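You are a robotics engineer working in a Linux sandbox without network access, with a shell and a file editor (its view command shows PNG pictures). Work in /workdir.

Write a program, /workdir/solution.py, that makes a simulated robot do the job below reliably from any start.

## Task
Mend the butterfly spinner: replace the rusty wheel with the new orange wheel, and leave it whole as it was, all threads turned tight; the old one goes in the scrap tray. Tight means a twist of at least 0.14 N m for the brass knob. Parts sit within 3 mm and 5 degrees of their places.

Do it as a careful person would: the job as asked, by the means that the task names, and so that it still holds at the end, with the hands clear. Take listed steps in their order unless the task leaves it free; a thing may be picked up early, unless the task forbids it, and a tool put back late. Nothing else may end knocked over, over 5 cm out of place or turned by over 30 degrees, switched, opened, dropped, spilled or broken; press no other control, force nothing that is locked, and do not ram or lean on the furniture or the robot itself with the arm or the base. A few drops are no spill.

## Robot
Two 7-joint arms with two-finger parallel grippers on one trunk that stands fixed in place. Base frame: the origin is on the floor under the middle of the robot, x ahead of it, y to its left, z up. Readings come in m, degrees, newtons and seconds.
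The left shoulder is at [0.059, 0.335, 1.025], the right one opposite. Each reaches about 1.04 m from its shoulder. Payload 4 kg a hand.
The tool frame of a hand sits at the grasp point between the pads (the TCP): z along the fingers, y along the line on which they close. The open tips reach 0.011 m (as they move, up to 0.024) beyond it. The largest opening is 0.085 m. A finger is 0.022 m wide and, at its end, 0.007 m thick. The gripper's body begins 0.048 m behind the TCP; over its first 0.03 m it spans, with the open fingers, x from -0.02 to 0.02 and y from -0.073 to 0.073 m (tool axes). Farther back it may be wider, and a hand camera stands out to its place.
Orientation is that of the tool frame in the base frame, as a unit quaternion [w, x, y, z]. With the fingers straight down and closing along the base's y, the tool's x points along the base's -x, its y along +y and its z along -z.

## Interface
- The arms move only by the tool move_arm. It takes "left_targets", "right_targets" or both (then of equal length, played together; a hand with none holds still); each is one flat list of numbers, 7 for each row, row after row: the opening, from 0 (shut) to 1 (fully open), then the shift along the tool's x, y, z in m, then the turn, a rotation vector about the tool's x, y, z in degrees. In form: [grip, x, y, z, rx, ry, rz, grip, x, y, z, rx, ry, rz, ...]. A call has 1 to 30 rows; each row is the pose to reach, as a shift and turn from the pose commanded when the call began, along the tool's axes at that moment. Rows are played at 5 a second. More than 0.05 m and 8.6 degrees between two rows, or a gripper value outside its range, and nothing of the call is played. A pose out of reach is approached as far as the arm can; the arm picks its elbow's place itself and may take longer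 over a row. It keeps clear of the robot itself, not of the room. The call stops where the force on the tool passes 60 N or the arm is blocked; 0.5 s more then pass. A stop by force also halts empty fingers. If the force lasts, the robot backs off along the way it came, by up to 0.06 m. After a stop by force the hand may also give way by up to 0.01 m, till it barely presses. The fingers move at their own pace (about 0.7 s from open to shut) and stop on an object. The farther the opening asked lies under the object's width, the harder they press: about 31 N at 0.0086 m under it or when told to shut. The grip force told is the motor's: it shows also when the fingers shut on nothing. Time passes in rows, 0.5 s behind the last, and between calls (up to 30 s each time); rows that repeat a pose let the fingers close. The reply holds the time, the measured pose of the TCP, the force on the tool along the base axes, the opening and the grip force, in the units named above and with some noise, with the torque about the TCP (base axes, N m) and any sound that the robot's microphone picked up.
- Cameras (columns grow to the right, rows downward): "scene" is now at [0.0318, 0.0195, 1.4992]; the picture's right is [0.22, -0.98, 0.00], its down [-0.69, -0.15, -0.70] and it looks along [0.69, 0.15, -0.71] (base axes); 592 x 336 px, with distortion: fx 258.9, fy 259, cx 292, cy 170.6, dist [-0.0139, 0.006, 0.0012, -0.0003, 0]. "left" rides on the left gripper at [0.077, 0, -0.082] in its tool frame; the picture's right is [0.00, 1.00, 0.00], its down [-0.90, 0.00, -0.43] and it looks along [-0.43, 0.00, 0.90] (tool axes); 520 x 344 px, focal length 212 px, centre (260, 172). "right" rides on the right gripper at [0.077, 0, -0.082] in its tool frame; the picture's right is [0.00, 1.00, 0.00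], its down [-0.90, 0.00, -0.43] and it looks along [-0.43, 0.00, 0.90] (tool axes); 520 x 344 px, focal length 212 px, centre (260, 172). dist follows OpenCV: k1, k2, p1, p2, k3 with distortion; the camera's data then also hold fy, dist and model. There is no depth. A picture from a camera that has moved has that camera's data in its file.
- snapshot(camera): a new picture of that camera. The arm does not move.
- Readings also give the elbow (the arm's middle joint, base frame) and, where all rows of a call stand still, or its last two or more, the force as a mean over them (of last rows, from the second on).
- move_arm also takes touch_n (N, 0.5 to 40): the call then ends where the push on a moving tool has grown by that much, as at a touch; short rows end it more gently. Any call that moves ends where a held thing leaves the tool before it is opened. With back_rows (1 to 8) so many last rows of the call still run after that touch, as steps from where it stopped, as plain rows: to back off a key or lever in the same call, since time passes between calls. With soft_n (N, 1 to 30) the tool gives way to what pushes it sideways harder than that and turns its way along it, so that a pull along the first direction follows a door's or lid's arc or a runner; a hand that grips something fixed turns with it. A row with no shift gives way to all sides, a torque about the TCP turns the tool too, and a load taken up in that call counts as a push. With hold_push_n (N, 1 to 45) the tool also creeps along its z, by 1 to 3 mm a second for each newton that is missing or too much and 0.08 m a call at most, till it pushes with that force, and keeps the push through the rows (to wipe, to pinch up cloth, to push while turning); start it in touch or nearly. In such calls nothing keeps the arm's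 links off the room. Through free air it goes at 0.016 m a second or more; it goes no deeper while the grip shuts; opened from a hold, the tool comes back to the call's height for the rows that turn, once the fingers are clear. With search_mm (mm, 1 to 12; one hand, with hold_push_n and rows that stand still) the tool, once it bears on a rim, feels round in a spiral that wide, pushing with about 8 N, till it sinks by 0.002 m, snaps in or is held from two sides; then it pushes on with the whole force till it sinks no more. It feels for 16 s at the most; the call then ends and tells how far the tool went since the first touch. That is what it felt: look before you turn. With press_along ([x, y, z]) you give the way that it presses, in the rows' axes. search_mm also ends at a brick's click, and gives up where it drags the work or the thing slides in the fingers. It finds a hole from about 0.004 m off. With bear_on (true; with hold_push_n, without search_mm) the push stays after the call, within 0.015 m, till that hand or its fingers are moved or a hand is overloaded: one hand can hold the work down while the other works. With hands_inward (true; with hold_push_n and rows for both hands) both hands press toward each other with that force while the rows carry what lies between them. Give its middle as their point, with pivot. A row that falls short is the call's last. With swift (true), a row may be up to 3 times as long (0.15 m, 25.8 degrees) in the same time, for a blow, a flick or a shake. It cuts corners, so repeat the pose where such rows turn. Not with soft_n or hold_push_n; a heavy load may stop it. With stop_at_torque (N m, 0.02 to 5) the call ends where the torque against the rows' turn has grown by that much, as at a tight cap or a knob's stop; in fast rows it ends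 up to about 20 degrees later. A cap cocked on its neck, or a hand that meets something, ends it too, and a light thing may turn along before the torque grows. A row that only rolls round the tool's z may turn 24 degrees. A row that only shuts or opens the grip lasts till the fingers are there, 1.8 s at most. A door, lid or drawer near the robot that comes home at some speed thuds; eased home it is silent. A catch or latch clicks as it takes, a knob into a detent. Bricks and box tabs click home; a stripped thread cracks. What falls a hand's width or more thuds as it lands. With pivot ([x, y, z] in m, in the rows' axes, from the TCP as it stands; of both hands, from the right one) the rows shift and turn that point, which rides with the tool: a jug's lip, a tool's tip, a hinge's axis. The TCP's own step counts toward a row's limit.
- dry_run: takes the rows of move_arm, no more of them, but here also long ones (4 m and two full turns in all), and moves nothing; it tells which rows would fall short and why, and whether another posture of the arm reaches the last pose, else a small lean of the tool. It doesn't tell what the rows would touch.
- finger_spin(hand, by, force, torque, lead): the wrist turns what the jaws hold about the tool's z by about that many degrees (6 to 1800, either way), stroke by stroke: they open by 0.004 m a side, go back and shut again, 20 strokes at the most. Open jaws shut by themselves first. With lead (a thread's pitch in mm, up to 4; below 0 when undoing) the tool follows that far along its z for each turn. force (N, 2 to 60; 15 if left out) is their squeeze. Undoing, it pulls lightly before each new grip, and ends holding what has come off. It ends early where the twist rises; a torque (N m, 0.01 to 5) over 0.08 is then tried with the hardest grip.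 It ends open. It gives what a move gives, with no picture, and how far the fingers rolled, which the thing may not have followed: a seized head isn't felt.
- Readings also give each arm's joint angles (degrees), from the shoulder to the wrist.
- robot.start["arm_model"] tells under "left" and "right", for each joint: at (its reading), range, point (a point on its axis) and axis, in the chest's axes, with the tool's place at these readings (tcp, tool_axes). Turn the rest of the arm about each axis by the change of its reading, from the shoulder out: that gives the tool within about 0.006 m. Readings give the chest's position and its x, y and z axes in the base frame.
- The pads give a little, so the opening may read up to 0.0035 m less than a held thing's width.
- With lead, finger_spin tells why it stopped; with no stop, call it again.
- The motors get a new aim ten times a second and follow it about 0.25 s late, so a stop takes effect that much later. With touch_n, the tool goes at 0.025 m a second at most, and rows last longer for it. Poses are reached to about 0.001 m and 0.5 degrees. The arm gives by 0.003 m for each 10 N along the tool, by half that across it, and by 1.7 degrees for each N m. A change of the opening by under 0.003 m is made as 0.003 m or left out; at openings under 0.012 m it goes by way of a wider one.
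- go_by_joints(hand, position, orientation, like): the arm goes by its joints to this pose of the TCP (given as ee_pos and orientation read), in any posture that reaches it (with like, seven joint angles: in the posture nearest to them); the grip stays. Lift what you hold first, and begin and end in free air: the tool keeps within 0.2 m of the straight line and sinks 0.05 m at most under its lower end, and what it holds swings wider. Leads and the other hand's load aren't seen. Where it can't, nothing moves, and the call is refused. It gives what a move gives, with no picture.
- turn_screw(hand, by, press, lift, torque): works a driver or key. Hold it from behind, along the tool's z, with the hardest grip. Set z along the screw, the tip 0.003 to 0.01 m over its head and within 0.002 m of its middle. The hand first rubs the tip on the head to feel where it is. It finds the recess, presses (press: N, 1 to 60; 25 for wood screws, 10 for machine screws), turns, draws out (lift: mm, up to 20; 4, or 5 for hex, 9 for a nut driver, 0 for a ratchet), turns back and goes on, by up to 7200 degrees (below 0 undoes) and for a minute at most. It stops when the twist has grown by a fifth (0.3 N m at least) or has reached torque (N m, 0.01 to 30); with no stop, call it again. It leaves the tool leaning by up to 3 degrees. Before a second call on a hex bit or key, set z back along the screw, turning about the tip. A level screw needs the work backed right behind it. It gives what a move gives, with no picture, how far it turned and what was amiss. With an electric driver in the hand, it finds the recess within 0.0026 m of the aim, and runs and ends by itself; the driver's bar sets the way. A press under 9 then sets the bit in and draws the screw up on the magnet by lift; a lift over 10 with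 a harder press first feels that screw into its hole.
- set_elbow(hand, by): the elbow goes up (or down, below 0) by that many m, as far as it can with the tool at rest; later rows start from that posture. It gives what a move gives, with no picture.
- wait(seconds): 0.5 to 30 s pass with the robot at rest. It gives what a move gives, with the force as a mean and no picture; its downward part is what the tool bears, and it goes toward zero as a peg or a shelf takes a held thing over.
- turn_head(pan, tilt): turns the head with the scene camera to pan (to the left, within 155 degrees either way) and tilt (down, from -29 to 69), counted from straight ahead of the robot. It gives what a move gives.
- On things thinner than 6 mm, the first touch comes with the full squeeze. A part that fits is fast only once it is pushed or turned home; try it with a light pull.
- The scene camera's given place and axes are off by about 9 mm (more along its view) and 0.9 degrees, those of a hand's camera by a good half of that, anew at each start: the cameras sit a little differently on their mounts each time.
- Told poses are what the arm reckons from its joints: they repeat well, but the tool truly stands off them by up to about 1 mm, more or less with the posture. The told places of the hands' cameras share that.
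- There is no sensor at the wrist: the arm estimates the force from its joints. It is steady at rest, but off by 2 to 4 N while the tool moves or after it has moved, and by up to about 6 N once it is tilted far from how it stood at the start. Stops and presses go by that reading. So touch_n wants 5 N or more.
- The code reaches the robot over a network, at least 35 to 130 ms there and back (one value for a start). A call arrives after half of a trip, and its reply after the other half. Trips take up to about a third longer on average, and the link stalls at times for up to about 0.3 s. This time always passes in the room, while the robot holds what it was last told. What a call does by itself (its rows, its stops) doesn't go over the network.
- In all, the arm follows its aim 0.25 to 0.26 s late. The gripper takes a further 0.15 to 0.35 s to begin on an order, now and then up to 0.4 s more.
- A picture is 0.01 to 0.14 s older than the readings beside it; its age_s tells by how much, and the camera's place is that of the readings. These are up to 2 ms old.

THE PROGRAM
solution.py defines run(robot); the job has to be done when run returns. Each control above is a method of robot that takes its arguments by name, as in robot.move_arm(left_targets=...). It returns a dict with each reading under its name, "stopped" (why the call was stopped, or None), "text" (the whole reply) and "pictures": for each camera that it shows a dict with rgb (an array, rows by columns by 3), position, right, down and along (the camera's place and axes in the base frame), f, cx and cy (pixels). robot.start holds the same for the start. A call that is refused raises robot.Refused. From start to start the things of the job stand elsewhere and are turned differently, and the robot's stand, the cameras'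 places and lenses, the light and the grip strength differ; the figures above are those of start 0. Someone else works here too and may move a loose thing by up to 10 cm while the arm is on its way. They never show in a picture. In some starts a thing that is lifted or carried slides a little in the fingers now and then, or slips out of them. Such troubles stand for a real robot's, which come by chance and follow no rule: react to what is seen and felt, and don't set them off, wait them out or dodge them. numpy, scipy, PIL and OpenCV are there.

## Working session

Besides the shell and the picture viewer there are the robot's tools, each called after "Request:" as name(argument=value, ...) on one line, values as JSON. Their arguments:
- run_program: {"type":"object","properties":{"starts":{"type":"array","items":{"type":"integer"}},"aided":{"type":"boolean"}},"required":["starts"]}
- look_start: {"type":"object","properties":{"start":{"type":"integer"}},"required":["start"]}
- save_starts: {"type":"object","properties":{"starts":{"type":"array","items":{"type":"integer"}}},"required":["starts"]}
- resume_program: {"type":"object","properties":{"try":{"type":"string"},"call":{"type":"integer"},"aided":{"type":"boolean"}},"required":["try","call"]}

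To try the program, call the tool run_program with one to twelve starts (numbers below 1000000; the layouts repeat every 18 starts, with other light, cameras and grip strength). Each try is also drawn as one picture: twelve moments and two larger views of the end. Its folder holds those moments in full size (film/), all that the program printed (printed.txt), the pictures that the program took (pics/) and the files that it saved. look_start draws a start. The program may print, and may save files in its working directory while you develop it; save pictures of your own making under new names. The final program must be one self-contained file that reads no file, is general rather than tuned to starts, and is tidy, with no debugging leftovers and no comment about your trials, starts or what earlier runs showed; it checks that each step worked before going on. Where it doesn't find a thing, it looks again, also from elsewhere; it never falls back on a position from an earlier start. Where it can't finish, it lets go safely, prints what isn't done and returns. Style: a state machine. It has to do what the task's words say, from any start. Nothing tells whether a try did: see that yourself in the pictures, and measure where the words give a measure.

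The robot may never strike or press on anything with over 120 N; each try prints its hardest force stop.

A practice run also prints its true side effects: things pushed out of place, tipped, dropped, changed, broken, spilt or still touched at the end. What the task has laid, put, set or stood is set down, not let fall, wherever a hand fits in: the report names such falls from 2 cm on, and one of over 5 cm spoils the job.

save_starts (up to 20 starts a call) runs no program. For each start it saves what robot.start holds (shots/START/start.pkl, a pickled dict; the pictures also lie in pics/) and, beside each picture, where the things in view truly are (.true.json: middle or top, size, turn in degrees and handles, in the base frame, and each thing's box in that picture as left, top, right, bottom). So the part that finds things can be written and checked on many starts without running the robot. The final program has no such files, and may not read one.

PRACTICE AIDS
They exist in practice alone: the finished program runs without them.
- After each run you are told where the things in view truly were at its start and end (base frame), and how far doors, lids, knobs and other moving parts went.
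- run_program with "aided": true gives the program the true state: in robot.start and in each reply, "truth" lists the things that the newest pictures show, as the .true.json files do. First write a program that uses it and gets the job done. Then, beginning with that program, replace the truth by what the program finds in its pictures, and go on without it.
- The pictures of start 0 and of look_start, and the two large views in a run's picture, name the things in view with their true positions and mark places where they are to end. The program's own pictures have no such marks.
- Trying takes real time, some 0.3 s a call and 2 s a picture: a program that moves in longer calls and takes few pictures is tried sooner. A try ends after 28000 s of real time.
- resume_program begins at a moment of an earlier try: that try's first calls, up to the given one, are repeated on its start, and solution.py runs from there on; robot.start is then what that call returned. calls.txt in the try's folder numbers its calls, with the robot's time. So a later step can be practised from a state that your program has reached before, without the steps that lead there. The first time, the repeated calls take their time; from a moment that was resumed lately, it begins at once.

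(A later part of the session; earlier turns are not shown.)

```bash
cd /workdir && sed -n 420,900p dev/main.py
```

```text
            scores.append(cv2.filter2D(mask, -1, shape / shape.sum())[near])
        if np.ptp(np.max(scores, 1)) < 0.25:
            return middle, UP
        way, place = np.unravel_index(np.argmax(scores), np.shape(scores))
        return middle + at(offsets[near][place], 0), at(unit(azimuths[way]), 0)


def find_in_space(views, part, points):
    """The point at which the views agree on a part's body, and the axis of a wheel, or None."""
    body = np.mean([view.patches(part.tint, part.radius, points) for view in views], 0)
    if not part.wings:
        return (points[body.argmax()], UP) if body.max() > 0.35 else None
    ranks = np.argsort(-body)[:5000]
    ranks = ranks[np.sort(np.unique(np.rint(points[ranks] / 0.012), axis=0, return_index=True)[1])[:60]]
    tilts = np.mgrid[-70:71:7, -70:71:7, 0:1].reshape(3, -1).T
    turns = Rotation.from_rotvec(tilts[distance(tilts, 0) <= 70], degrees=True).as_matrix()
    ring = np.einsum('tij,wj->twi', turns, at(WING_RADIUS * unit(np.arange(0, 360, 8)), WING_HEIGHT - part.length / 2))
    wings = np.mean([view.patches(part.wings, 0.02, points[ranks, None, None] + ring) for view in views], 0)
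    score = wings.reshape(len(ranks), len(turns), 3, -1).mean(2).max(2) + body[ranks, None]
    hub, turn = np.unravel_index(score.argmax(), score.shape)
    return (points[ranks[hub]], turns[turn, :, 2]) if score[hub, turn] - body[ranks[hub]] > 0.3 else None


# ---------------------------------------------------------------- moving

def row(opening, shift=(0, 0, 0), turn=(0, 0, 0)):
    return [float(x) for x in (min(opening / FULL_OPENING, 1), *shift, *turn)]


class Arm:
    """One arm. Rows count from the commanded pose, which is tracked here as aim."""

    def __init__(self, robot, hand):
        self.robot, self.hand = robot, hand
        self.read(robot.start)
        self.opening = FULL_OPENING
        self.aim, self.doubt = self.pose, 0.0

    def read(self, reply):
        w, x, y, z = reply[self.hand + '_orientation']
        self.pose = np.array(reply[self.hand + '_ee_pos']), Rotation.from_quat([x, y, z, w])
        self.width = reply[self.hand + '_width']
        self.joints = reply[self.hand + '_joint angles']
        self.wrist_roll = self.joints[6]
        self.stopped = reply.get('stopped')

    def restart(self):
        """After a stop the commanded pose is the measured one."""
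        self.aim, self.doubt = self.pose, 0.001 ** 2

    def play(self, rows, **options):
        reply = self.robot.move_arm(**{self.hand + '_targets': sum(rows, [])}, **options)
        self.read(reply)
        last = rows[-1]
        place, turn = self.aim
        self.opening = last[0] * FULL_OPENING
        self.aim = place + turn.apply(last[1:4]), turn * Rotation.from_rotvec(last[4:], degrees=True)
        self.doubt += (0.005 * np.linalg.norm(last[1:4])) ** 2
        if not self.stopped and 'out of reach' in reply['text'] and distance(self.pose[0], self.aim[0]) > 0.004:
            self.stopped = 'out of reach'
        if self.stopped or 'search_mm' in options:
            self.restart()

    def go(self, *poses, opening=None, stride=0.048, **options):
        """Goes through the poses along straight lines."""
        opening = self.opening if opening is None else opening
        path, (place, turn) = [], self.aim
        for next_place, next_turn in poses:
            swing = (turn.inv() * next_turn).as_rotvec(degrees=True)
            count = int(max(distance(place, next_place) / stride, np.linalg.norm(swing) / 8.3)) + 1
            path += [(place + (next_place - place) * share, turn * Rotation.from_rotvec(swing * share, degrees=True))
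                     for share in np.arange(1, count + 1) / count]
            place, turn = next_place, next_turn
        for first in range(0, len(path), 30):
            origin, back = self.aim[0], self.aim[1].inv()
            self.play([row(opening, back.apply(place - origin), (back * turn).as_rotvec(degrees=True))
                       for place, turn in path[first:first + 30]], **options)
            if self.stopped:
                return

    def go_by_joints(self, pose, like):
        x, y, z, w = pose[1].as_quat()
        self.read(self.robot.go_by_joints(hand=self.hand, position=pose[0].tolist(), orientation=[w, x, y, z],
                                          like=like))
        self.restart()

    def twisted(self):
        """Whether the shoulder or the wrist has swung over to its far side, where joints run out of range."""
        return self.joints[1] < 0 or self.joints[5] < -10

    def settle(self):
        """In free air the measured pose tells about the commanded one."""
        gain = self.doubt / (self.doubt + 0.00035 ** 2)
        self.aim = self.aim[0] + gain * (self.pose[0] - self.aim[0]), self.aim[1]
        self.doubt *= 1 - gain

    def raised(self, rise):
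        return self.aim[0] + rise * UP, self.aim[1]

    def set_fingers(self, opening):
        self.play([row(opening)])

    def roll(self, angle, advance=0.0, opening=None, **options):
        """Sets the fingers, then rolls about the tool's axis and advances along it."""
        opening = self.opening if opening is None else opening
        count = int(max(abs(angle) / 23.5, abs(advance) / 0.0005)) + 1
        first = 0 if opening != self.opening else 1
        self.play([row(opening, (0, 0, advance * k / count), (0, 0, angle * k / count))
                   for k in range(first, count + 1)], **options)


# ---------------------------------------------------------------- the job

class State(Enum):
    SURVEY = auto()
    GAUGE = auto()
    INSPECT = auto()
    UNSCREW = auto()
    TAKE = auto()
    PARK = auto()
    SCRAP = auto()
    FETCH = auto()
    THREAD = auto()
    ALIGN = auto()
    SCREW = auto()
    TIGHTEN = auto()
    RECOVER = auto()
    RESCUE = auto()
    DONE = auto()


class Mender:
    """The state machine: each state is the method of its name and returns the next state."""

    def __init__(self, robot):
        self.robot = robot
        self.arm = Arm(robot, 'left')
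        self.view = self.white = None
        self.mount, self.table = np.zeros(6), TABLE_GUESS
        self.free = np.zeros(GRID.shape[:2], bool)
        self.rod = self.tray = None
        self.stack = list(AS_FOUND)     # what is on the rod, from below
        self.places = {}                # where the parts that are off the rod were last seen
        self.strays = []                # those of them that have to be sought and stood up
        self.failed_grips = []          # the hand's turns with which the first of these could not be taken
        self.held = self.wanted = None
        self.lean = 0                   # of the hand while the held part is upright
        self.rod_heading = None         # the hand's heading that puts the held part on the right way round
        self.yaws, self.yaw_errors = {}, {}
        self.thread_length = self.turned = 0
        self.scrapped = self.tight = False
        self.fetches = 0                # of the wanted part, since it was last wanted anew or stood up

    def run(self):
        state, setbacks = State.SURVEY, Counter()
        for _ in range(MOST_STEPS):
            try:
                state = getattr(self, state.name.lower())()
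            except (Setback, self.robot.Refused) as trouble:
                print(f'{state.name}: {trouble}')
                setbacks[str(trouble)[:60]] += 1
                state = State.RECOVER
            if state is State.DONE or MOST_REPEATS in setbacks.values():
                break
        self.finish()

    # ------------------------------------------------------------ shared steps

    def lose(self, part, why):
        self.strays.append(part)
        raise Setback(f'the {part.name} {why}')

    def check(self):
        """Raises where the held part is gone."""
        if self.held and self.arm.width < self.held.width - 0.009:
            part, self.held = self.held, None
            self.lose(part, 'slipped out of the fingers')

    def check_stop(self):
        """Raises where a move that should have run through did not."""
        stopped = self.arm.stopped
        if stopped:
            self.arm.read(self.robot.wait(seconds=0.7))
        self.check()
        if stopped:
            raise Setback(f'the arm stopped: {stopped}')

    def move(self, *poses, **options):
        self.arm.go(*poses, **options)
        self.check_stop()
        self.arm.settle()

    def feel(self, *poses, force=6):
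        """Moves slowly and tells whether it touched something on the way."""
        self.arm.go(*poses, stride=0.005, touch_n=force)
        self.check()
        return bool(self.arm.stopped)

    def search(self, millimetres):
        """Lets the held part feel its way down onto the rod."""
        down = self.arm.aim[1].inv().apply(-UP).tolist()
        self.arm.play([row(0)] * 5, hold_push_n=8, search_mm=millimetres, press_along=down)
        self.check()

    def roll(self, angle, **options):
        self.arm.roll(angle, **options)
        self.check_stop()

    def look(self):
        """Takes a picture; with an empty hand, it also renews the map of the free table."""
        picture = self.robot.snapshot(camera='left')['pictures']['left']
        view = self.view = View(picture, self.mount, self.table, self.white)
        self.white = view.white
        if not self.held:
            place, turn = self.arm.pose
            fingers = view.project(place + turn.apply([0.011, 0, 0.024]))[1] - 12
            u, v = np.moveaxis(view.pixels(GRID, 0), -1, 0)
            shown = (u > 3) & (u < picture['rgb'].shape[1] - 4) & (v > 3) & (v < fingers)
            self.free[shown] = view.bare_table()[shown]
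        return view

    def look_from(self, xy, height, heading, lean=LOOK_LEAN):
        """Goes over the spinner's top with the empty hand and looks down with open fingers."""
        rise = look_pose(xy, self.table + LOOK_HEIGHT, heading, lean)[0][2] - self.arm.aim[0][2]
        if rise > 0.02 and self.arm.opening < FULL_OPENING:
            self.move(self.arm.raised(min(rise, 0.06)))
        self.move(look_pose(xy, self.table + height, heading, lean), opening=FULL_OPENING)
        return self.look()

    def look_at(self, xy):
        """Looks at a place of the table from nearly over it."""
        heading = easy_heading(xy)
        short = max(distance(xy, SHOULDER[:2]) - 0.84, 0.05)
        return self.look_from(xy - short * unit(heading), LOOK_HEIGHT, heading)

    def unwind(self):
        """Brings the arm into its easy posture, high over the table."""
        pose = look_pose(SURVEY_PLACES[0], self.table + SURVEY_HEIGHT, 0, 25)
        if self.arm.aim[0][2] < pose[0][2] - 0.01:
            self.move(pose)
        try:
            self.arm.go_by_joints(pose, EASY_POSTURE)
        except self.robot.Refused:
            self.move(pose)

    def underside(self):
        """Where the middle of the held part's underside should be, with its height over the table."""
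        place, turn = self.arm.pose
        point = place + turn.apply(hold_point(self.held, self.lean))
        return point[:2], point[2] - self.table

    def carry(self, xy, heading, height=CARRY_HEIGHT):
        """Takes the held part up, over the rod's tip to this place, and down to a height."""
        over, goal = (hold_pose(self.held, xy, self.table + z, heading, self.lean) for z in (CARRY_HEIGHT, height))
        rise = over[0][2] - self.arm.aim[0][2]
        self.move(*[self.arm.raised(rise)] * int(rise > 0.003), over, *[goal] * (height < CARRY_HEIGHT))

    def close_on(self, part, lean):
        self.arm.set_fingers(0)
        if abs(self.arm.width - part.width) > 0.003:
            self.arm.set_fingers(max(self.arm.width, part.width) + 0.016)
            raise Setback(f'the fingers did not close on the {part.name}')
        self.held, self.lean = part, lean

    def grasp(self, part, xy, height, heading):
        """Comes down round a part from just over it and shuts the fingers."""
        if self.feel(hold_pose(part, xy, self.table + height, heading), force=9):
            raise Setback(f'the fingers met something on the way to the {part.name}')
        self.close_on(part, part.lean)

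    def grasp_on_rod(self, part, heading):
        self.move(hold_pose(part, self.rod, self.table + CARRY_HEIGHT, heading), opening=part.width + 0.016)
        self.move(hold_pose(part, self.rod, self.table + part.seat + 0.02, heading), stride=0.025)
        self.grasp(part, self.rod, part.seat, heading)

    def release(self):
        part, self.held = self.held, None
        self.arm.set_fingers(part.width + 0.016)

    def leave_rod(self):
        """Draws the open fingers up along the rod."""
        rise = self.table + CARRY_HEIGHT + 0.03 - self.arm.aim[0][2]
        self.move(self.arm.raised(max(rise, 0.01)), stride=0.03)

    def set_down(self, xy, height, heading):
        """Lowers the held part till it stands, lets go, and looks at where it is."""
        part = self.held
        self.carry(xy, heading, 0.042)
        touched = self.feel(hold_pose(part, xy, self.table + height - 0.012, heading, self.lean), force=5)
        if not touched or self.underside()[1] > height + 0.022:
            self.free[distance(GRID, xy) < 0.06] = False
            raise Setback(f'there is no place for the {part.name} here')
        self.release()
        self.places[part] = xy
        return self.locate(part, height)

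    def unlike(self, part, xy):
        """Whether places are clear of the other parts that could be taken for this one."""
        clear = np.ones(np.shape(xy)[:-1], bool)
        for other, place in self.places.items():
            if other is not part and {part, other} == {RUSTY, ORANGE}:
                clear &= distance(xy, place) > 0.09
            elif other is not part and other.tint == part.tint:
                clear &= distance(xy, place) > 0.025
        return clear

    def locate(self, part, bottom=0.0):
        """Finds a part near where it was last seen."""
        view, away = self.look_at(self.places[part]), distance(GRID, self.places[part])
        allowed = (away < 0.14) & (distance(GRID, self.rod) > 0.1) & self.unlike(part, GRID)
        if part.wings:
            found = view.find_wheel(part, bottom, allowed)
        else:
            found = view.find_small(part, allowed * (1 - 3 * away))
        if found is None:
            self.lose(part, 'is not where it was')
        self.places[part] = found
        return found

    def seek(self, part):
        """The middle and the axis of a part that may lie anywhere and anyhow."""
        views = [self.look_from(place, SURVEY_HEIGHT, 0) for place in SURVEY_PLACES]
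        places = GRID[(GRID[..., 0] > 0.42) & (distance(GRID, SHOULDER[:2]) < 1) & self.unlike(part, GRID)]
        off_rod = distance(places, self.rod)
        layers = []
        for height in np.arange(0.007, 0.16, 0.003):
            possible = (off_rod < 0.13) | (height < (0.05 if part.wings else 0.022))
            if part is KNOB and height < THREAD_START:
                possible &= off_rod > 0.022
            layers.append(at(places[possible], self.table + height))
        points = np.vstack(layers)
        found = find_in_space(views, part, points)
        if found:
            views.append(self.look_at(found[0][:2]))
            found = find_in_space(views, part, points[distance(points, found[0]) < 0.04])
        if not found:
            raise Setback(f'the {part.name} is nowhere to be seen')
        return found if part.wings else views[-1].lie(part, found[0])

    def columns(self, part, stack):
        """What the hand has to clear on its way to a part: the spinner with this stack, and the other parts."""
        columns = [(*self.rod, FOOT_RADIUS, FOOT_HEIGHT), (*self.rod, 0.012, ROD_TIP)]
        columns += [(*self.rod, other.span - 0.005, other.seat + WHEEL_HEIGHT) for other in stack if other.wings]
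        return columns + [(*place, other.span - 0.02, WHEEL_HEIGHT if other.wings else other.length)
                          for other, place in self.places.items() if other is not part]

    def tangled(self, part):
        """Whether a wheel on the table reaches under those on the rod."""
        return part.wings and any(other.wings for other in self.stack) and distance(self.places[part], self.rod) < 0.17

    def parking_place(self, part, lean):
        """The free place with the most room for the part and the hand, near the spinner where there are several."""
        room = cv2.distanceTransform(self.free.astype(np.uint8), cv2.DIST_L2, 5) * CELL
        places, room = GRID[::2, ::2].reshape(-1, 2), room[::2, ::2].ravel()
        margins = [room - part.span - 0.01, distance(places, self.rod) - part.span - 0.11]
        margins += [leeway(hold_pose(part, places, self.table, easy_heading(places), each), self.table,
                           self.columns(part, MENDED)) for each in {lean, part.lean}]
        taken = {other: place for other, place in self.places.items() if other is not part}
        if not part.wings and BLUE in self.stack:
            taken[BLUE] = self.parking_place(BLUE, BLUE.lean)
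        margins += [distance(places, place) - part.span - other.span for other, place in taken.items()]
        return places[np.argmax(np.minimum(np.min(margins, 0), 0.02) - 0.02 * distance(places, self.rod))]

    def headings(self, part, xy, yaw):
        """The hand's heading for taking a part from the table, and the one that then suits it at the rod."""
        turns = np.arange(-60, 61)
        picks = easy_heading(xy) + turns
        rod_turns = np.zeros(len(turns))
        if part in self.yaws:
            rod_turns = wrap(self.yaws[part] - yaw + picks - easy_heading(self.rod), 120)
        gaps = leeway(hold_pose(part, xy, self.table, picks), self.table, self.columns(part, self.stack))
        if gaps.max() < 0 or self.tangled(part):
            self.lose(part, 'is hard to get at')
        best = np.argmin((turns / 35) ** 2 + (rod_turns / 30) ** 2 + (np.maximum(0.012 - gaps, 0) / 0.004) ** 2)
        return picks[best], easy_heading(self.rod) + np.clip(rod_turns[best], -35, 35)

    def best_grip(self, part, middle, axis):
        """The pose for taking a part as it lies, the hand's lean from the part's axis, and the pose's leeway."""
        if part in (RED, GREEN) and axis @ (middle - SHOULDER) > 0:
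            axis = -axis
        steepest = 50 if part.wings else 130
        spins, leans = np.mgrid[0:360:6, -steepest:steepest + 1:5].reshape(2, -1)
        tilt = Rotation.align_vectors([axis], [UP])[0]
        places, turns = hold_pose(part, np.zeros(2), -part.length / 2, spins, leans)
        places, turns = middle + tilt.apply(places), tilt * turns
        tips = (hand_balls((places, turns))[:, :4, 2] - HAND[:4, 3]).min(1)
        lifts = np.maximum(self.table + 0.002 - tips, 0)
        places += lifts[:, None] * UP
        gaps = leeway((places, turns), self.table, self.columns(part, self.stack))
        swings = (turns * tool_turn(easy_heading(middle[:2]), 25).inv()).magnitude()
        left_tilted = np.abs(leans - np.clip(leans, *STANDING_LEANS))
        cost = (np.maximum(0.01 - gaps, 0) / 0.003) ** 2 + (lifts / 0.01) ** 2 + (swings / 1.2) ** 2
        cost += (np.clip(left_tilted - 15, 0, 30) / 10) ** 2 + (turns.apply([0, 1, 0])[:, 2] / 0.3) ** 2
        for failed in self.failed_grips:
            cost += 4 * ((turns * failed.inv()).magnitude() < 0.6)
        best = cost.argmin()
        return (places[best], turns[best]), leans[best], gaps[best]

    def thread_holds(self):
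        """Tries the held knob with a light pull; where it follows, it ends lifted off the rod."""
        slack, level = self.arm.aim, self.arm.pose[0][2]
        for pose in (self.arm.raised(0.003), slack):
            self.arm.go(pose, stride=0.002)
            self.check()
            if self.arm.pose[0][2] > level + 0.0007:
                self.arm.go(self.arm.raised(0.012), stride=0.002, touch_n=7)
                self.check()
                return self.arm.pose[0][2] < level + 0.005
        return True

    def wind(self, way):
        """Rolls the wrist back for a full stroke the given way."""
        self.roll(-way * STROKE / 2 - self.arm.wrist_roll, opening=0 if self.held else KNOB.width + 0.013)

    # ------------------------------------------------------------ states

    def survey(self):
        """Clears the right hand away and finds the spinner, the new wheel and the tray."""
        if self.view is None:
            Arm(self.robot, 'right').go((RIGHT_HAND_ASIDE, tool_turn(180, 0)))
        self.unwind()
        near = distance(GRID, SHOULDER[:2]) < 0.95
        self.rod = wheel = self.tray = None
        for place in SURVEY_PLACES:
            view = self.look_from(place, SURVEY_HEIGHT, 0, 25)
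            if self.rod is None:
                self.rod = view.find_wheel(BLUE, BLUE.seat, near)
            if self.tray is None:
                self.tray = view.find_tray(near)
            if wheel is None and self.rod is not None:
                wheel = view.find_wheel(ORANGE, 0, near & (distance(GRID, self.rod) > 0.12))
            if wheel is not None and self.tray is not None:
                self.places[ORANGE] = wheel
                return State.GAUGE
        raise Setback('the spinner, the new wheel and the tray were not all found')

    def gauge(self):
        """Measures the spinner, the way its wheels stand, and the camera's mount."""
        darkness = []
        for turn in (-22, 22, 0, 0, 11, -11):
            view = self.look_from(self.rod, LOOK_HEIGHT, easy_heading(self.rod) + turn)
            darkness.append(view.tint('dark'))
            # Only the fingers are dark in every picture.
            found = view.calibrate(np.min(darkness, 0), self.arm.pose, self.rod) if len(darkness) > 2 else None
            if found is None:
                continue
            self.rod = found[1]
            if distance(view.position[:2], self.rod) < 0.012:
                self.mount, _, self.table = found
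                self.yaws = {ORANGE: view.wheel_yaw(RUSTY, self.rod, RUSTY.seat),
                             BLUE: view.wheel_yaw(BLUE, self.rod, BLUE.seat)}
                return State.UNSCREW
        raise Setback('the spinner could not be measured')

    def inspect(self):
        """Looks down the rod, checks what is on it, and picks the next step."""
        if self.arm.twisted():
            self.unwind()
        for reach in (0.006, 0.03, 0.12, 0.006):
            view = self.look_from(self.rod, LOOK_HEIGHT, easy_heading(self.rod))
            found = view.foot(self.rod, reach)
            self.rod = self.rod if found is None else found
            if found is not None and distance(view.position[:2], found) < 0.015:
                break
        else:
            raise Setback('the foot of the spinner is not to be seen')
        if self.strays:
            return State.RESCUE
        if self.stack and not view.on_rod(self.stack[-1], self.rod):
            self.lose(self.stack.pop(), 'is not on the rod')
        self.yaw_errors = {part: wrap(yaw - view.wheel_yaw(part, self.rod, part.seat), 120)
                           for part, yaw in self.yaws.items() if part in self.stack}
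        return self.next_step()

    def next_step(self):
        for part, proper in zip(self.stack, MENDED):
            on_top = part is self.stack[-1]
            askew = abs(self.yaw_errors.get(part, 0)) > (2 if on_top else 4.5)
            if askew and on_top:
                return State.ALIGN
            if askew or part is not proper:
```

```bash
cd /workdir && sed -n 900,1133p dev/main.py; echo ------; cat dev/tail.py; echo ------; cat dev/exp_rescue.py; echo -----; cat dev/resc.py; echo ----; cat dev/mock2.py
```

```text
            if askew or part is not proper:
                return State.UNSCREW if KNOB in self.stack else State.TAKE
        if not self.scrapped or len(self.stack) < len(MENDED):
            wanted = MENDED[len(self.stack)] if self.scrapped else RUSTY
            self.wanted, self.fetches = wanted, self.fetches * (wanted is self.wanted)
            return State.FETCH
        return State.DONE if self.tight else State.UNSCREW

    def unscrew(self):
        """Undoes the knob stroke by stroke till it follows a pull."""
        self.tight = False
        heading = easy_heading(self.rod) - 10
        self.move(hold_pose(KNOB, self.rod, self.table + KNOB.seat + 0.002, heading), opening=FULL_OPENING)
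        for stroke in range(1, 12):
            self.wind(-1)
            self.arm.set_fingers(0)
            if abs(self.arm.width - KNOB.width) > 0.003:
                raise Setback('the fingers did not close on the knob')
            self.roll(-STROKE, advance=-PITCH * STROKE / 360)
            if not self.thread_holds():
                break
        else:
            raise Setback('the knob does not come off')
        self.held, self.lean = self.stack.pop(), KNOB.lean
        self.thread_length = max(self.thread_length, (stroke - 1) * STROKE)
        self.roll(-self.arm.wrist_roll)
        return State.PARK

    def take(self):
        """Lifts the top part off the rod."""
        part, heading = self.stack[-1], easy_heading(self.rod)
        self.grasp_on_rod(part, heading)
        self.stack.pop()
        self.move(self.arm.raised(CARRY_HEIGHT - part.seat), stride=0.02)
        return State.SCRAP if part is RUSTY else State.PARK

    def park(self):
        """Sets the held part down on a free place of the table."""
        place = self.parking_place(self.held, self.lean)
        self.set_down(place, 0, easy_heading(place))
        return State.INSPECT

    def scrap(self):
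        """Sets the rusty wheel down in the middle of the tray."""
        for _ in range(3):
            aimed = self.tray
            self.carry(aimed - 0.05 * unit(easy_heading(aimed)), easy_heading(aimed))
            found = self.look().find_tray(distance(GRID, aimed) < 0.2)
            if found is not None:
                self.tray = found
                if distance(found, aimed) < 0.03:
                    break
        else:
            raise Setback('the tray is not to be seen')
        place = self.set_down(self.tray, TRAY_FLOOR, easy_heading(self.tray))
        found = self.view.find_tray(distance(GRID, self.tray) < 0.2)
        self.tray = self.tray if found is None else found
        self.scrapped = distance(place, self.tray) < 0.04
        return State.INSPECT

    def fetch(self):
        """Finds the wanted part on the table and takes it."""
        part = self.wanted
        self.fetches += 1
        if self.fetches > 3:
            self.lose(part, 'does not come to its place the usual way')
        rough = self.locate(part)
        yaw = 0
        if part.wings:
            hub = self.view.body(part, rough, 0, 0.012)
            rough = rough if hub is None else hub
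            yaw = self.view.wheel_yaw(part, rough, 0)
        heading, self.rod_heading = self.headings(part, rough, yaw)
        self.move(look_pose(rough, self.table + CLOSE_HEIGHT, heading), opening=part.width + 0.02)
        view = self.look()
        if not part.wings and view.lie(part, at(rough, self.table + part.outline))[1] is not UP:
            self.lose(part, 'lies on its side')
        middle = view.body(part, rough, 0, 0.01)
        if middle is None:
            raise Setback(f'the {part.name} does not stand where it was seen')
        self.move(hold_pose(part, middle, self.table + 0.028, heading), opening=part.width + 0.016)
        self.grasp(part, middle, 0, heading)
        del self.places[part]
        return State.SCRAP if part is RUSTY else State.SCREW if part is KNOB else State.THREAD

    def thread(self):
        """Lines the held part's bore up with the rod and lowers it to its seat."""
        part, heading = self.held, self.rod_heading
        self.carry(self.rod, heading)
        for _ in range(3):
            view = self.look()
            expected, height = self.underside()
            middle = view.body(part, expected, height, 0.008, least_seen=0.28)
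            rod = view.foot(self.rod)
            if middle is None or rod is None or distance(middle, expected) > 0.005:
                break
            self.rod, aim = rod, rod + expected - middle
            seated = hold_pose(part, aim, self.table + part.seat - 0.003, heading)
            self.feel(hold_pose(part, aim, self.table + ROD_TIP + 0.006, heading), seated, force=7)
            for feel_round in (False, True):
                if part.seat + 0.009 < self.underside()[1] < ROD_TIP - 0.003:
                    if feel_round:
                        self.search(2)
                    self.feel((at(self.arm.aim[0], seated[0][2]), seated[1]), force=10)
            if self.underside()[1] < part.seat + 0.009:
                self.release()
                self.stack.append(part)
                self.leave_rod()
                return State.INSPECT
            self.move(self.arm.raised(CARRY_HEIGHT - self.underside()[1]), stride=0.02)
        raise Setback(f'the {part.name} does not go on the rod')

    def align(self):
        """Turns the top wheel on the rod to the way that it stood."""
        part = self.stack[-1]
        error, heading = np.clip(self.yaw_errors[part], -50, 50), easy_heading(self.rod)
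        self.grasp_on_rod(part, heading - error / 2)
        self.stack.pop()
        self.move(*(hold_pose(part, self.rod, self.table + part.seat + 0.002, heading + side * error / 2)
                    for side in (-1, 1)))
        self.feel(self.arm.raised(-0.003))
        self.release()
        self.stack.append(part)
        self.leave_rod()
        return State.INSPECT

    def screw(self):
        """Sets the knob on the rod's tip and runs it most of the way down the thread."""
        self.carry(self.rod, easy_heading(self.rod) - 10)
        rod = self.look().foot(self.rod)
        if rod is None:
            raise Setback('the foot of the spinner is not where it was')
        self.wind(1)
        place, turn = self.arm.aim
        self.feel(*((at(self.rod, place[2] - drop), turn) for drop in (0.006, CARRY_HEIGHT - THREAD_START + 0.004)))
        if self.underside()[1] > THREAD_START + 0.0017:
            self.search(4)
        self.arm.roll(STROKE, advance=0.001 + PITCH * STROKE / 360, stop_at_torque=0.4)
        self.check()
        jammed = self.arm.stopped
        if not self.thread_holds():
            raise Setback('the thread of the knob did not catch')
        self.release()
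        self.stack.append(KNOB)
        if jammed:
            raise Setback('the knob jams at the start of its thread')
        self.turned = STROKE
        while self.turned <= self.thread_length - 2 * STROKE and not self.arm.stopped:
            self.wind(1)
            before = self.arm.wrist_roll
            self.arm.roll(STROKE, advance=PITCH * STROKE / 360, opening=0, stop_at_torque=0.4)
            self.turned += self.arm.wrist_roll - before if self.arm.stopped else STROKE
        self.roll(-self.arm.wrist_roll, opening=KNOB.width + 0.013)
        return State.TIGHTEN

    def tighten(self):
        """Turns the knob home, till it bears the torque without giving way."""
        for _ in range(6):
            reply = self.robot.finger_spin(hand='left', by=720, force=20, torque=TIGHT, lead=1000 * PITCH)
            self.arm.read(reply)
            self.arm.restart()
            self.turned += reply['fingers rolled']
            if 'rose to the torque' in (reply['stopped'] or '') and abs(reply['fingers rolled']) < 10:
                break
        else:
            raise Setback('the knob does not get tight')
        self.tight = self.turned > self.thread_length - 400
        self.arm.set_fingers(FULL_OPENING)
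        self.roll(-self.arm.wrist_roll)
        return State.INSPECT

    def recover(self):
        """Gets the hand free and empty after a setback."""
        if not self.yaws:
            return State.SURVEY
        if self.held:
            return State.PARK
        if self.arm.opening == 0:
            self.arm.set_fingers(self.arm.width + 0.016)
        rise = self.table + CARRY_HEIGHT + 0.025 - self.arm.aim[0][2]
        if rise > 0:
            self.arm.go(self.arm.raised(rise), stride=0.03)
        return State.INSPECT

    def rescue(self):
        """Seeks a stray part and takes it as it lies; wheels that are in the way come off the rod first."""
        part, self.fetches = self.strays[0], 0
        middle, axis = self.seek(part)
        self.places[part] = middle[:2]
        if distance(middle[:2], self.rod) < 0.008:
            del self.places[part]
            self.stack.append(self.strays.pop(0))
            return State.INSPECT
        if part is RUSTY and distance(middle[:2], self.tray) < 0.03 and middle[2] < self.table + TRAY_RIM:
            self.scrapped = bool(self.strays.pop(0))
            return State.INSPECT
        (place, turn), lean, gap = self.best_grip(part, middle, axis)
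        if self.tangled(part) or gap < 0 and any(other.wings for other in self.stack):
            return State.UNSCREW if KNOB in self.stack else State.TAKE
        if gap < -0.012:
            raise Setback(f'the {part.name} is out of reach')
        self.failed_grips.append(turn)
        start = place - turn.apply([0, 0, 0.03])
        self.move((at(start, max(self.table + CARRY_HEIGHT + 0.03, start[2] + 0.03)), turn), opening=part.width + 0.018)
        self.move((start + 0.03 * UP, turn), stride=0.025)
        if self.feel((start, turn), (place, turn), force=8):
            if distance(self.arm.pose[0], place) > 0.012:
                raise Setback(f'the fingers met something on the way to the {part.name}')
            self.move(self.arm.raised(0.002))
        self.close_on(part, np.clip(lean, *STANDING_LEANS))
        del self.places[self.strays.pop(0)]
        self.failed_grips.clear()
        self.move(self.arm.raised(self.table + CARRY_HEIGHT + part.span / 2 - middle[2]), stride=0.02)
        return State.PARK

    def finish(self):
        """Leaves the hand empty and clear of everything, and tells how the job stands."""
        for step in (self.park if self.held else None, self.recover if self.yaws else None, self.withdraw):
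            try:
                if step:
                    step()
            except (Setback, self.robot.Refused) as trouble:
                print(f'While clearing away: {trouble}')
        undone = [f'the {part.name} is not on the rod' for part in MENDED if part not in self.stack]
        undone += ['the rusty wheel is not in the tray'] * (not self.scrapped)
        undone += ['the knob is not tight'] * (not self.tight)
        print('Not done: ' + '; '.join(undone) + '.' if undone else 'The spinner is mended.')

    def withdraw(self):
        self.move(look_pose(SURVEY_PLACES[0], self.table + SURVEY_HEIGHT, 0, 25))


def run(robot):
    Mender(robot).run()
------


# ---- practice logging ----
import sys, pickle
_run = run
def run(robot):
    out = open('log.txt', 'w', buffering=1); views = []; last = {}
    def log(*a): print(*a, file=out)
    def rr(x, k=1, n=1): return np.round(np.array(x) * k, n).tolist()
    class Proxy:
        def __getattr__(s, name):
            f = getattr(robot, name)
            if name in ('start', 'Refused'): return f
            def g(**kw):
                rep = f(**kw); s.n = s.__dict__.get('n', 0) + 1
                if name == 'snapshot':
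                    T = {t['name']: t for t in rep.get('truth', [])}
                    views.append(dict(tag=f'{s.n}', state=last.get('state'), pic=rep['pictures'][kw['camera']], p=M.arm.pose[0], R=M.arm.pose[1].as_matrix(), w=M.arm.width, truth=T, held=M.held and M.held.name, mount=M.mount, table=M.table, rod=M.rod, white=M.white))
                    pickle.dump(views, open('views.pkl', 'wb'))
                    ch = []
                    for n, t in T.items():
                        key = (tuple(t.get('centre', ())), t.get('yaw'), t.get('tilt'))
                        if last.get(n) != key: ch.append(f"{''.join(w[:4] for w in n.split()[-2:])} {rr(key[0], 1000, 0)} {key[1]} {key[2]}".replace('.0', '')); last[n] = key
                    log(f'{s.n:4d}        pic', '; '.join(ch))
                else:
                    ex = [l for l in rep['text'].split('\n') if not l.startswith(('left_', 'right_', 'chest', 'head pan', 'time:', 'left joints allow', 'right joints allow', 'stopped'))]
                    o = {k: v for k, v in kw.items() if 'targets' not in k}
                    log(f"{s.n:4d} {rep['time']:6.1f} {name[:6]} p", rr(rep['left_ee_pos'], 1000), 'F', rep['left_wrist_force'], 'w', round(rep['left_width'] * 1000, 1), 'j', rr(rep['left_joint angles'], 1, 0).__repr__().replace('.0', ''), 'e', round(rep['left_elbow'][2], 2), o or '', (rep['stopped'] or '')[:130], [e[:170] for e in ex] or '')
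                return rep
            return g
    M = Mender(Proxy())
    def spy(cls, name, show):
        f = getattr(cls, name)
        def g(s, *a, **k):
            r = f(s, *a, **k); log('            =', name, show(r, *a)); return r
        setattr(cls, name, g)
    mm = lambda r, *a: (a[0].name if a and hasattr(a[0], 'name') else '', None if r is None else rr(r, 1000))
    for n in ('foot', 'body', 'find_wheel', 'find_small', 'find_tray'): spy(View, n, mm)
    spy(View, 'wheel_yaw', lambda r, p, *a: (p.name, round(float(r), 1)))
    spy(View, 'calibrate', lambda r, *a: r and (rr(r[0][:3], 1000), rr(np.degrees(r[0][3:]), 1, 2), rr(r[1], 1000), rr(r[2], 1000)))
    spy(Mender, 'headings', lambda r, *a: rr(r))
    spy(Mender, 'seek', lambda r, p: (p.name, rr(r[0], 1000, 0), rr(r[1], 1, 2)))
    spy(Mender, 'best_grip', lambda r, *a: ('z', rr(r[0][1].apply([0, 0, 1]), 1, 2), 'y', rr(r[0][1].apply([0, 1, 0]), 1, 2), 'lean', int(r[1]), 'gap', rr(r[2], 1000, 0)))
    for st in State:
        if st is not State.DONE:
            def wrapst(st=st, f=getattr(M, st.name.lower())):
                last['state'] = st.name; log('##', st.name, M.held and M.held.name or '')
                try: return f()
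                except Exception as e: log('!!', repr(e)); raise
            setattr(M, st.name.lower(), wrapst)
    globals().get('experiment', Mender.run)(M) if 'experiment' not in globals() else experiment(M, log, views)
------


def experiment(M, log, views):
    rng = np.random.default_rng(int(M.robot.start['left_ee_pos'][0] * 1e4))
    todo = {KNOB: 2, RED: 1, BLUE: 1, GREEN: 1, RUSTY: 1, ORANGE: 1}
    carry, next_step = M.carry, M.next_step
    def dropping(xy, heading, height=CARRY_HEIGHT):
        part = M.held
        if todo.get(part):
            todo[part] -= 1; h = easy_heading(M.rod)
            way = unit(rng.uniform(70, 130) * (-1 if part is RUSTY else 1)); r = rng.choice([0.02, 0.035, 0.05, 0.07, 0.1]); step = 0.045 if r > 0.09 else r / 2.2
            carry(M.rod, h); d = M.arm.aim[1].inv().apply(at(way, 0))
            M.arm.play([row(part.width + 0.008, d * step * k) for k in (1, 2, 3, 4, 4, 4, 4)])
            M.arm.set_fingers(0); log('DROP', part.name, r); M.check()
        carry(xy, heading, height)
    def until_orange():
        return State.DONE if ORANGE in M.stack else next_step()
    M.carry, M.next_step = dropping, until_orange
    M.run()
-----
import sys; sys.path.insert(0,'/workdir/dev')
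from drops import *
OFF={'new orange wheel':[0.015,-0.0034],'rusty wheel':[0.0168,-0.0018],'blue wheel':[0.015,-0.0013]}
def cases(pat):
    for r in sorted(glob.glob('/workdir/runs/'+pat)):
        vs={d['tag']:d for d in pickle.load(open(f'{r}/views.pkl','rb'))}
        for seg in open(f'{r}/log.txt').read().split('\n## '):
            if not seg.startswith('RESCUE'): continue
            L=seg.split('\n'); tags=[l.split()[0] for l in L if ' pic' in l[:16]]
            sk=[eval(l.split('= seek')[1]) for l in L if '= seek' in l]
            m=re.search(r'the (brass knob|\w+ bead|\w+ wheel)',seg); name=sk[0][0] if sk else m and m.group(1)
            if not name: continue
            tn={'orange wheel':'new orange wheel'}.get(name,name); t=[vs[k]['truth'][tn] for k in tags if tn in vs[k]['truth']]; t=t[-1] if t else None; c=None
            if t:
                c=np.array(t['centre']); a=np.radians(t['yaw']); c[:2]-=np.array([[np.cos(a),-np.sin(a)],[np.sin(a),np.cos(a)]])@OFF.get(tn,[0,0])
            yield dict(run=r[-3:],part=P[name],views=[vs[k] for k in tags],truth=t,c=c,seek=sk[0] if sk else None,L=L)
if __name__=='__main__':
  for x in cases(sys.argv[1]):
    t,s,L=x['truth'],x['seek'],x['L']; rod=x['views'][0]['rod']
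    g=[l.split('best_grip')[1].replace("'",'').replace(', ',' ') for l in L if 'best_grip' in l]; w=[l.split(' w ')[1].split()[0] for l in L if ' w ' in l]
    print(x['run'],x['views'][-1]['tag'],x['part'].name[:5],t and (np.round((x['c']-at(rod,0.74))*1e3).astype(int).tolist(),t['yaw'],t['tilt']),'err',t and s and np.round(np.array(s[1])-x['c']*1e3).astype(int),s and s[2],*(g if len(w)>5 else ['-']),[l[3:45] for l in L if l.startswith('!!')] or '',w[-2] if len(w)>5 else '')
----
"""logic stand-in: kinematics without physics, vision answered from the state"""
import sys,os,pickle,numpy as np,types
from scipy.spatial.transform import Rotation as Rot
sys.path.insert(0,'/workdir/dev'); import kin
S=types.ModuleType('S'); sys.modules['S']=S
exec(compile(open('/workdir/dev/main.py').read()+open('/workdir/dev/tail.py').read(),'solution.py','exec'),S.__dict__)
S.pickle=type('P',(),{'dump':staticmethod(lambda *a:None)})
class Refused(Exception): pass
def heading_of(turn):
    x,y,_=turn.apply([0,1,0]); return np.degrees(np.arctan2(x,-y))
S.heading_of=heading_of
Z=0.74
class Mock:
    Refused=Refused
    def __init__(s,i,seed=0,slip=0,shove=0):
        s.rng=np.random.default_rng(seed); s.slip=slip; s.shove=shove
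        s.start,T=kin.load(i); s.st=dict(s.start); s.t=0; s.pic=s.start['pictures']['left']
        s.rod=np.array(T['cast iron spinner foot']['centre'][:2]); s.tray=np.array([0.748,-0.2]); y=T['cast iron spinner foot']['yaw']
        s.P={p:dict(xy=s.rod.copy(),z=p.seat,yaw=y+60*(p is S.BLUE),rod=True) for p in S.AS_FOUND}
        s.P[S.ORANGE]=dict(xy=np.array(T['new orange wheel']['centre'][:2]),z=0,yaw=T['new orange wheel']['yaw'],rod=False)
        s.thread=2150; s.held=None; s.w=0.085; s.j7=s.start['left_joint angles'][6]
        q=s.st['left_orientation']; s.R=Rot.from_quat([*q[1:],q[0]]); s.p=np.array(s.st['left_ee_pos']); s.ap=s.p.copy()
    def rep(s,stopped=None):
        q=s.R.as_quat(); r=dict(s.st); r.update(time=round(s.t,1),stopped=stopped,text='',left_ee_pos=s.p.tolist(),left_orientation=[q[3],*q[:3]],left_width=s.w)
        r['left_joint angles']=[0]*6+[s.j7]; r['left_elbow']=[0,0,1]; return r
    def snapshot(s,camera):
        pic=dict(s.pic); ax=s.R.apply([[0,1,0],[-0.9027,0,-0.4303],[-0.4303,0,0.9027]])
        pic.update(position=s.p+s.R.apply(S.CAMERA),right=ax[0],down=ax[1],along=ax[2])
        r=s.rep(); r['pictures']={camera:pic}; return r
    def go_by_joints(s,hand,position,orientation,like):
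        s.p=np.array(position); s.ap=s.p.copy(); s.R=Rot.from_quat([*orientation[1:],orientation[0]]); s.j7=10; return s.rep()
    def wait(s,**k): s.t+=k['seconds']; return s.rep()
    def finger_spin(s,by,**k):
        d=min(by,2150-s.thread); s.thread+=d; s.P[S.KNOB]['z']=0.141-0.006*s.thread/2150; s.held=None; s.w=0.041; s.t+=12+d/12
        r=s.rep('the twist at the wrist rose to the torque asked for' if d<by else None); r['fingers rolled']=d+1; return r
    def under(s,part): return s.p+s.R.apply(s.rel)+[0,0,-Z-part.length/2]
    def mid(s,part): P=s.P[part]; return np.array([*P['xy'],Z+P['z']+part.length/2])
    def fall(s,part):
        P=s.P[part]; P['axis']=S.UP
        if P['rod']: return
        while True:
            xy=P['xy']+s.rng.normal(0,0.03 if part.wings else 0.08,2)
            if 0.5<xy[0]<0.92 and S.distance(xy,s.rod)>0.085 and all(S.distance(xy,Q['xy'])>0.07 for q,Q in s.P.items() if q is not part): break
        P['xy']=xy
        if s.rng.random()<0.7:
            t=np.radians(s.rng.uniform(0,45) if part.wings else 90); P['axis']=S.at(np.sin(t)*S.unit(s.rng.uniform(0,360)),np.cos(t))
        print('      lies',np.round(xy,2),np.round(xy-s.rod,2),np.round(P['axis'],2))
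    def move_arm(s,left_targets=None,right_targets=None,swift=False,touch_n=None,**k):
        rows=np.array(left_targets or right_targets).reshape(-1,7); assert 1<=len(rows)<=30,len(rows)
        last=np.zeros(7)
        for i,r in enumerate(rows):
            assert 0<=r[0]<=1
            d=np.linalg.norm(r[1:4]-last[1:4]); rv=(Rot.from_rotvec(last[4:],degrees=True).inv()*Rot.from_rotvec(r[4:],degrees=True)).as_rotvec(degrees=True); a=np.linalg.norm(rv)
            ok=(d<=0.05 and a<=8.6) or (swift and d<=0.15 and a<=25.8) or (d<=0.0007 and a<=24 and np.abs(rv[:2]).max()<0.01)
            assert ok,(i,d,rv); last=r
        s.t+=0.5
        if left_targets is None: return s.rep()
        p0,R0=s.ap.copy(),s.R
        for r in rows:
            s.t+=0.25; R=R0*Rot.from_rotvec(r[4:],degrees=True); dh=S.wrap(S.heading_of(R)-S.heading_of(s.R)); s.j7-=dh; s.R=R; s.ap=p0+R0.apply(r[1:4]); s.p=s.ap.copy()
            if s.held and r[0]*0.085>s.held.width:
                P=s.P[s.held]; low=(0.141-0.006*s.thread/2150 if s.held is S.KNOB else s.held.seat) if P['rod'] else 0
                if P['z']-low>0.012: print('   LET FALL',s.held.name,P['z']-low)
                P['z']=low; a=s.R.apply(s.relax); tilt=np.degrees(np.arccos(min(1,abs(a[2]) if s.held in (S.RED,S.GREEN) else a[2])))
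                if tilt>3: print('   set down with tilt',s.held.name,round(tilt))
                P['axis']=S.UP if tilt<42 or s.held.wings else S.at(a[:2]/np.linalg.norm(a[:2]),0); s.held=None
            if not s.held:
                s.w=r[0]*0.085
                for part,P in s.P.items():
                    rel=s.R.inv().apply(s.mid(part)-s.p); ax=s.R.inv().apply(P.get('axis',S.UP))
                    if s.w<part.width and abs(rel[0])<0.016 and abs(rel[1])<0.008 and 0<rel[2]<0.034 and abs(ax[1])<0.3: s.held=part; s.w=part.width; s.rel=rel; s.relax=ax
            if s.held:
                P=s.P[s.held]; u=s.under(s.held); P['yaw']+=dh
                if s.held is S.KNOB and P['rod'] and (s.thread>0 or u[2]<0.1415):
                    s.thread=max(0,s.thread-dh)
                    if s.thread>2150: s.thread=2150; s.ap=s.p.copy(); return s.rep('torque')
                    if s.thread>0:
                        z=0.141-0.006*s.thread/2150; P['z']=z
                        if 'grip' not in P: P['grip']=u[2]-z
                        s.p[2]+=z+P['grip']-u[2]
                        if touch_n and abs(s.p[2]-s.ap[2])>0.003: s.ap=s.p.copy(); return s.rep('touch')
                        continue
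                P['rod']=np.linalg.norm(u[:2]-s.rod)<0.003 and u[2]<0.146
                low=(0.141 if s.held is S.KNOB else s.held.seat) if P['rod'] else 0
                P['xy'],P['z']=(s.rod.copy() if P['rod'] else u[:2]),max(u[2],low)
                if u[2]<low-0.0005:
                    s.p[2]+=low-u[2]
                    if touch_n: s.ap=s.p.copy(); return s.rep('touch')
                    if u[2]<low-0.005: print('   RAM',s.held.name,low-u[2])
                if u[2]>low+0.01 and s.rng.random()<s.slip:
                    print('   (slip)',s.held.name); P['z']=low; s.fall(s.held); s.held=None; s.w=0; s.ap=s.p.copy(); return s.rep('left the tool')
            else:
                s.P[S.KNOB].pop('grip',None)
                if s.rng.random()<s.shove:
                    part=list(s.P)[s.rng.integers(6)]
                    if not s.P[part]['rod'] and part is not S.RUSTY: print('   (shove)',part.name); s.P[part]['xy']=s.P[part]['xy']+0.07*S.unit(s.rng.uniform(0,360))
        return s.rep()
m=None
def cell(allowed,xy): return allowed[tuple(np.rint((xy-S.GRID[0,0])/S.CELL).astype(int))]
V=S.View
V.table_colour=lambda s:np.array([180.,170,150])
V.bare_table=lambda s:(S.GRID[...,0]>0.5)&(S.GRID[...,0]<0.9)&(S.GRID[...,1]<0.8)&(S.distance(S.GRID,m.rod)>0.09)&(S.distance(S.GRID,m.tray)>0.16)
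V.foot=lambda s,g,reach=0.006:m.rod.copy() if np.abs(g-m.rod).max()<reach+0.002 else None
V.body=lambda s,p,g,b,reach,least_seen=0:m.P[p]['xy'].copy() if np.abs(g-m.P[p]['xy']).max()<reach and (m.held or m.P[p].get('axis',S.UP)[2]>0.9) else None
V.calibrate=lambda s,im,pose,g:(np.zeros(6),m.rod.copy(),Z)
V.find_wheel=lambda s,p,b,allowed:m.P[p]['xy']+0.003 if cell(allowed,m.P[p]['xy']) else None
V.find_small=lambda s,p,allowed:m.P[p]['xy']+0.002 if cell(allowed,m.P[p]['xy']) else None
V.find_tray=lambda s,allowed:m.tray.copy() if cell(allowed,m.tray) else None
V.wheel_yaw=lambda s,p,mid,b:S.wrap(m.P[p]['yaw'],120)
V.on_rod=lambda s,p,rod:m.P[p]['rod']
S.find_in_space=lambda views,p,points:(m.mid(p),m.P[p].get('axis',S.UP)) if S.distance(points,m.mid(p)).min()<0.006 else None
V.lie=lambda s,p,mid:(m.mid(p),m.P[p].get('axis',S.UP))
if __name__=='__main__':
    os.chdir('/workdir/tmp'); slip,shove=float(sys.argv[1]),float(sys.argv[2]); keep={c:dict(c.__dict__) for c in (S.View,S.Mender)}
    for i in sys.argv[3:]:
        for c,d in keep.items():
            for k,v in d.items():
                if callable(v): setattr(c,k,v)
        m=Mock(int(i),int(i),slip,shove); S.run(m)
        print(i,round(m.t),'thread',m.thread,[(p.name[:4],int(P['rod'])) for p,P in m.P.items()],np.round(m.P[S.RUSTY]['xy']-m.tray,3))
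```

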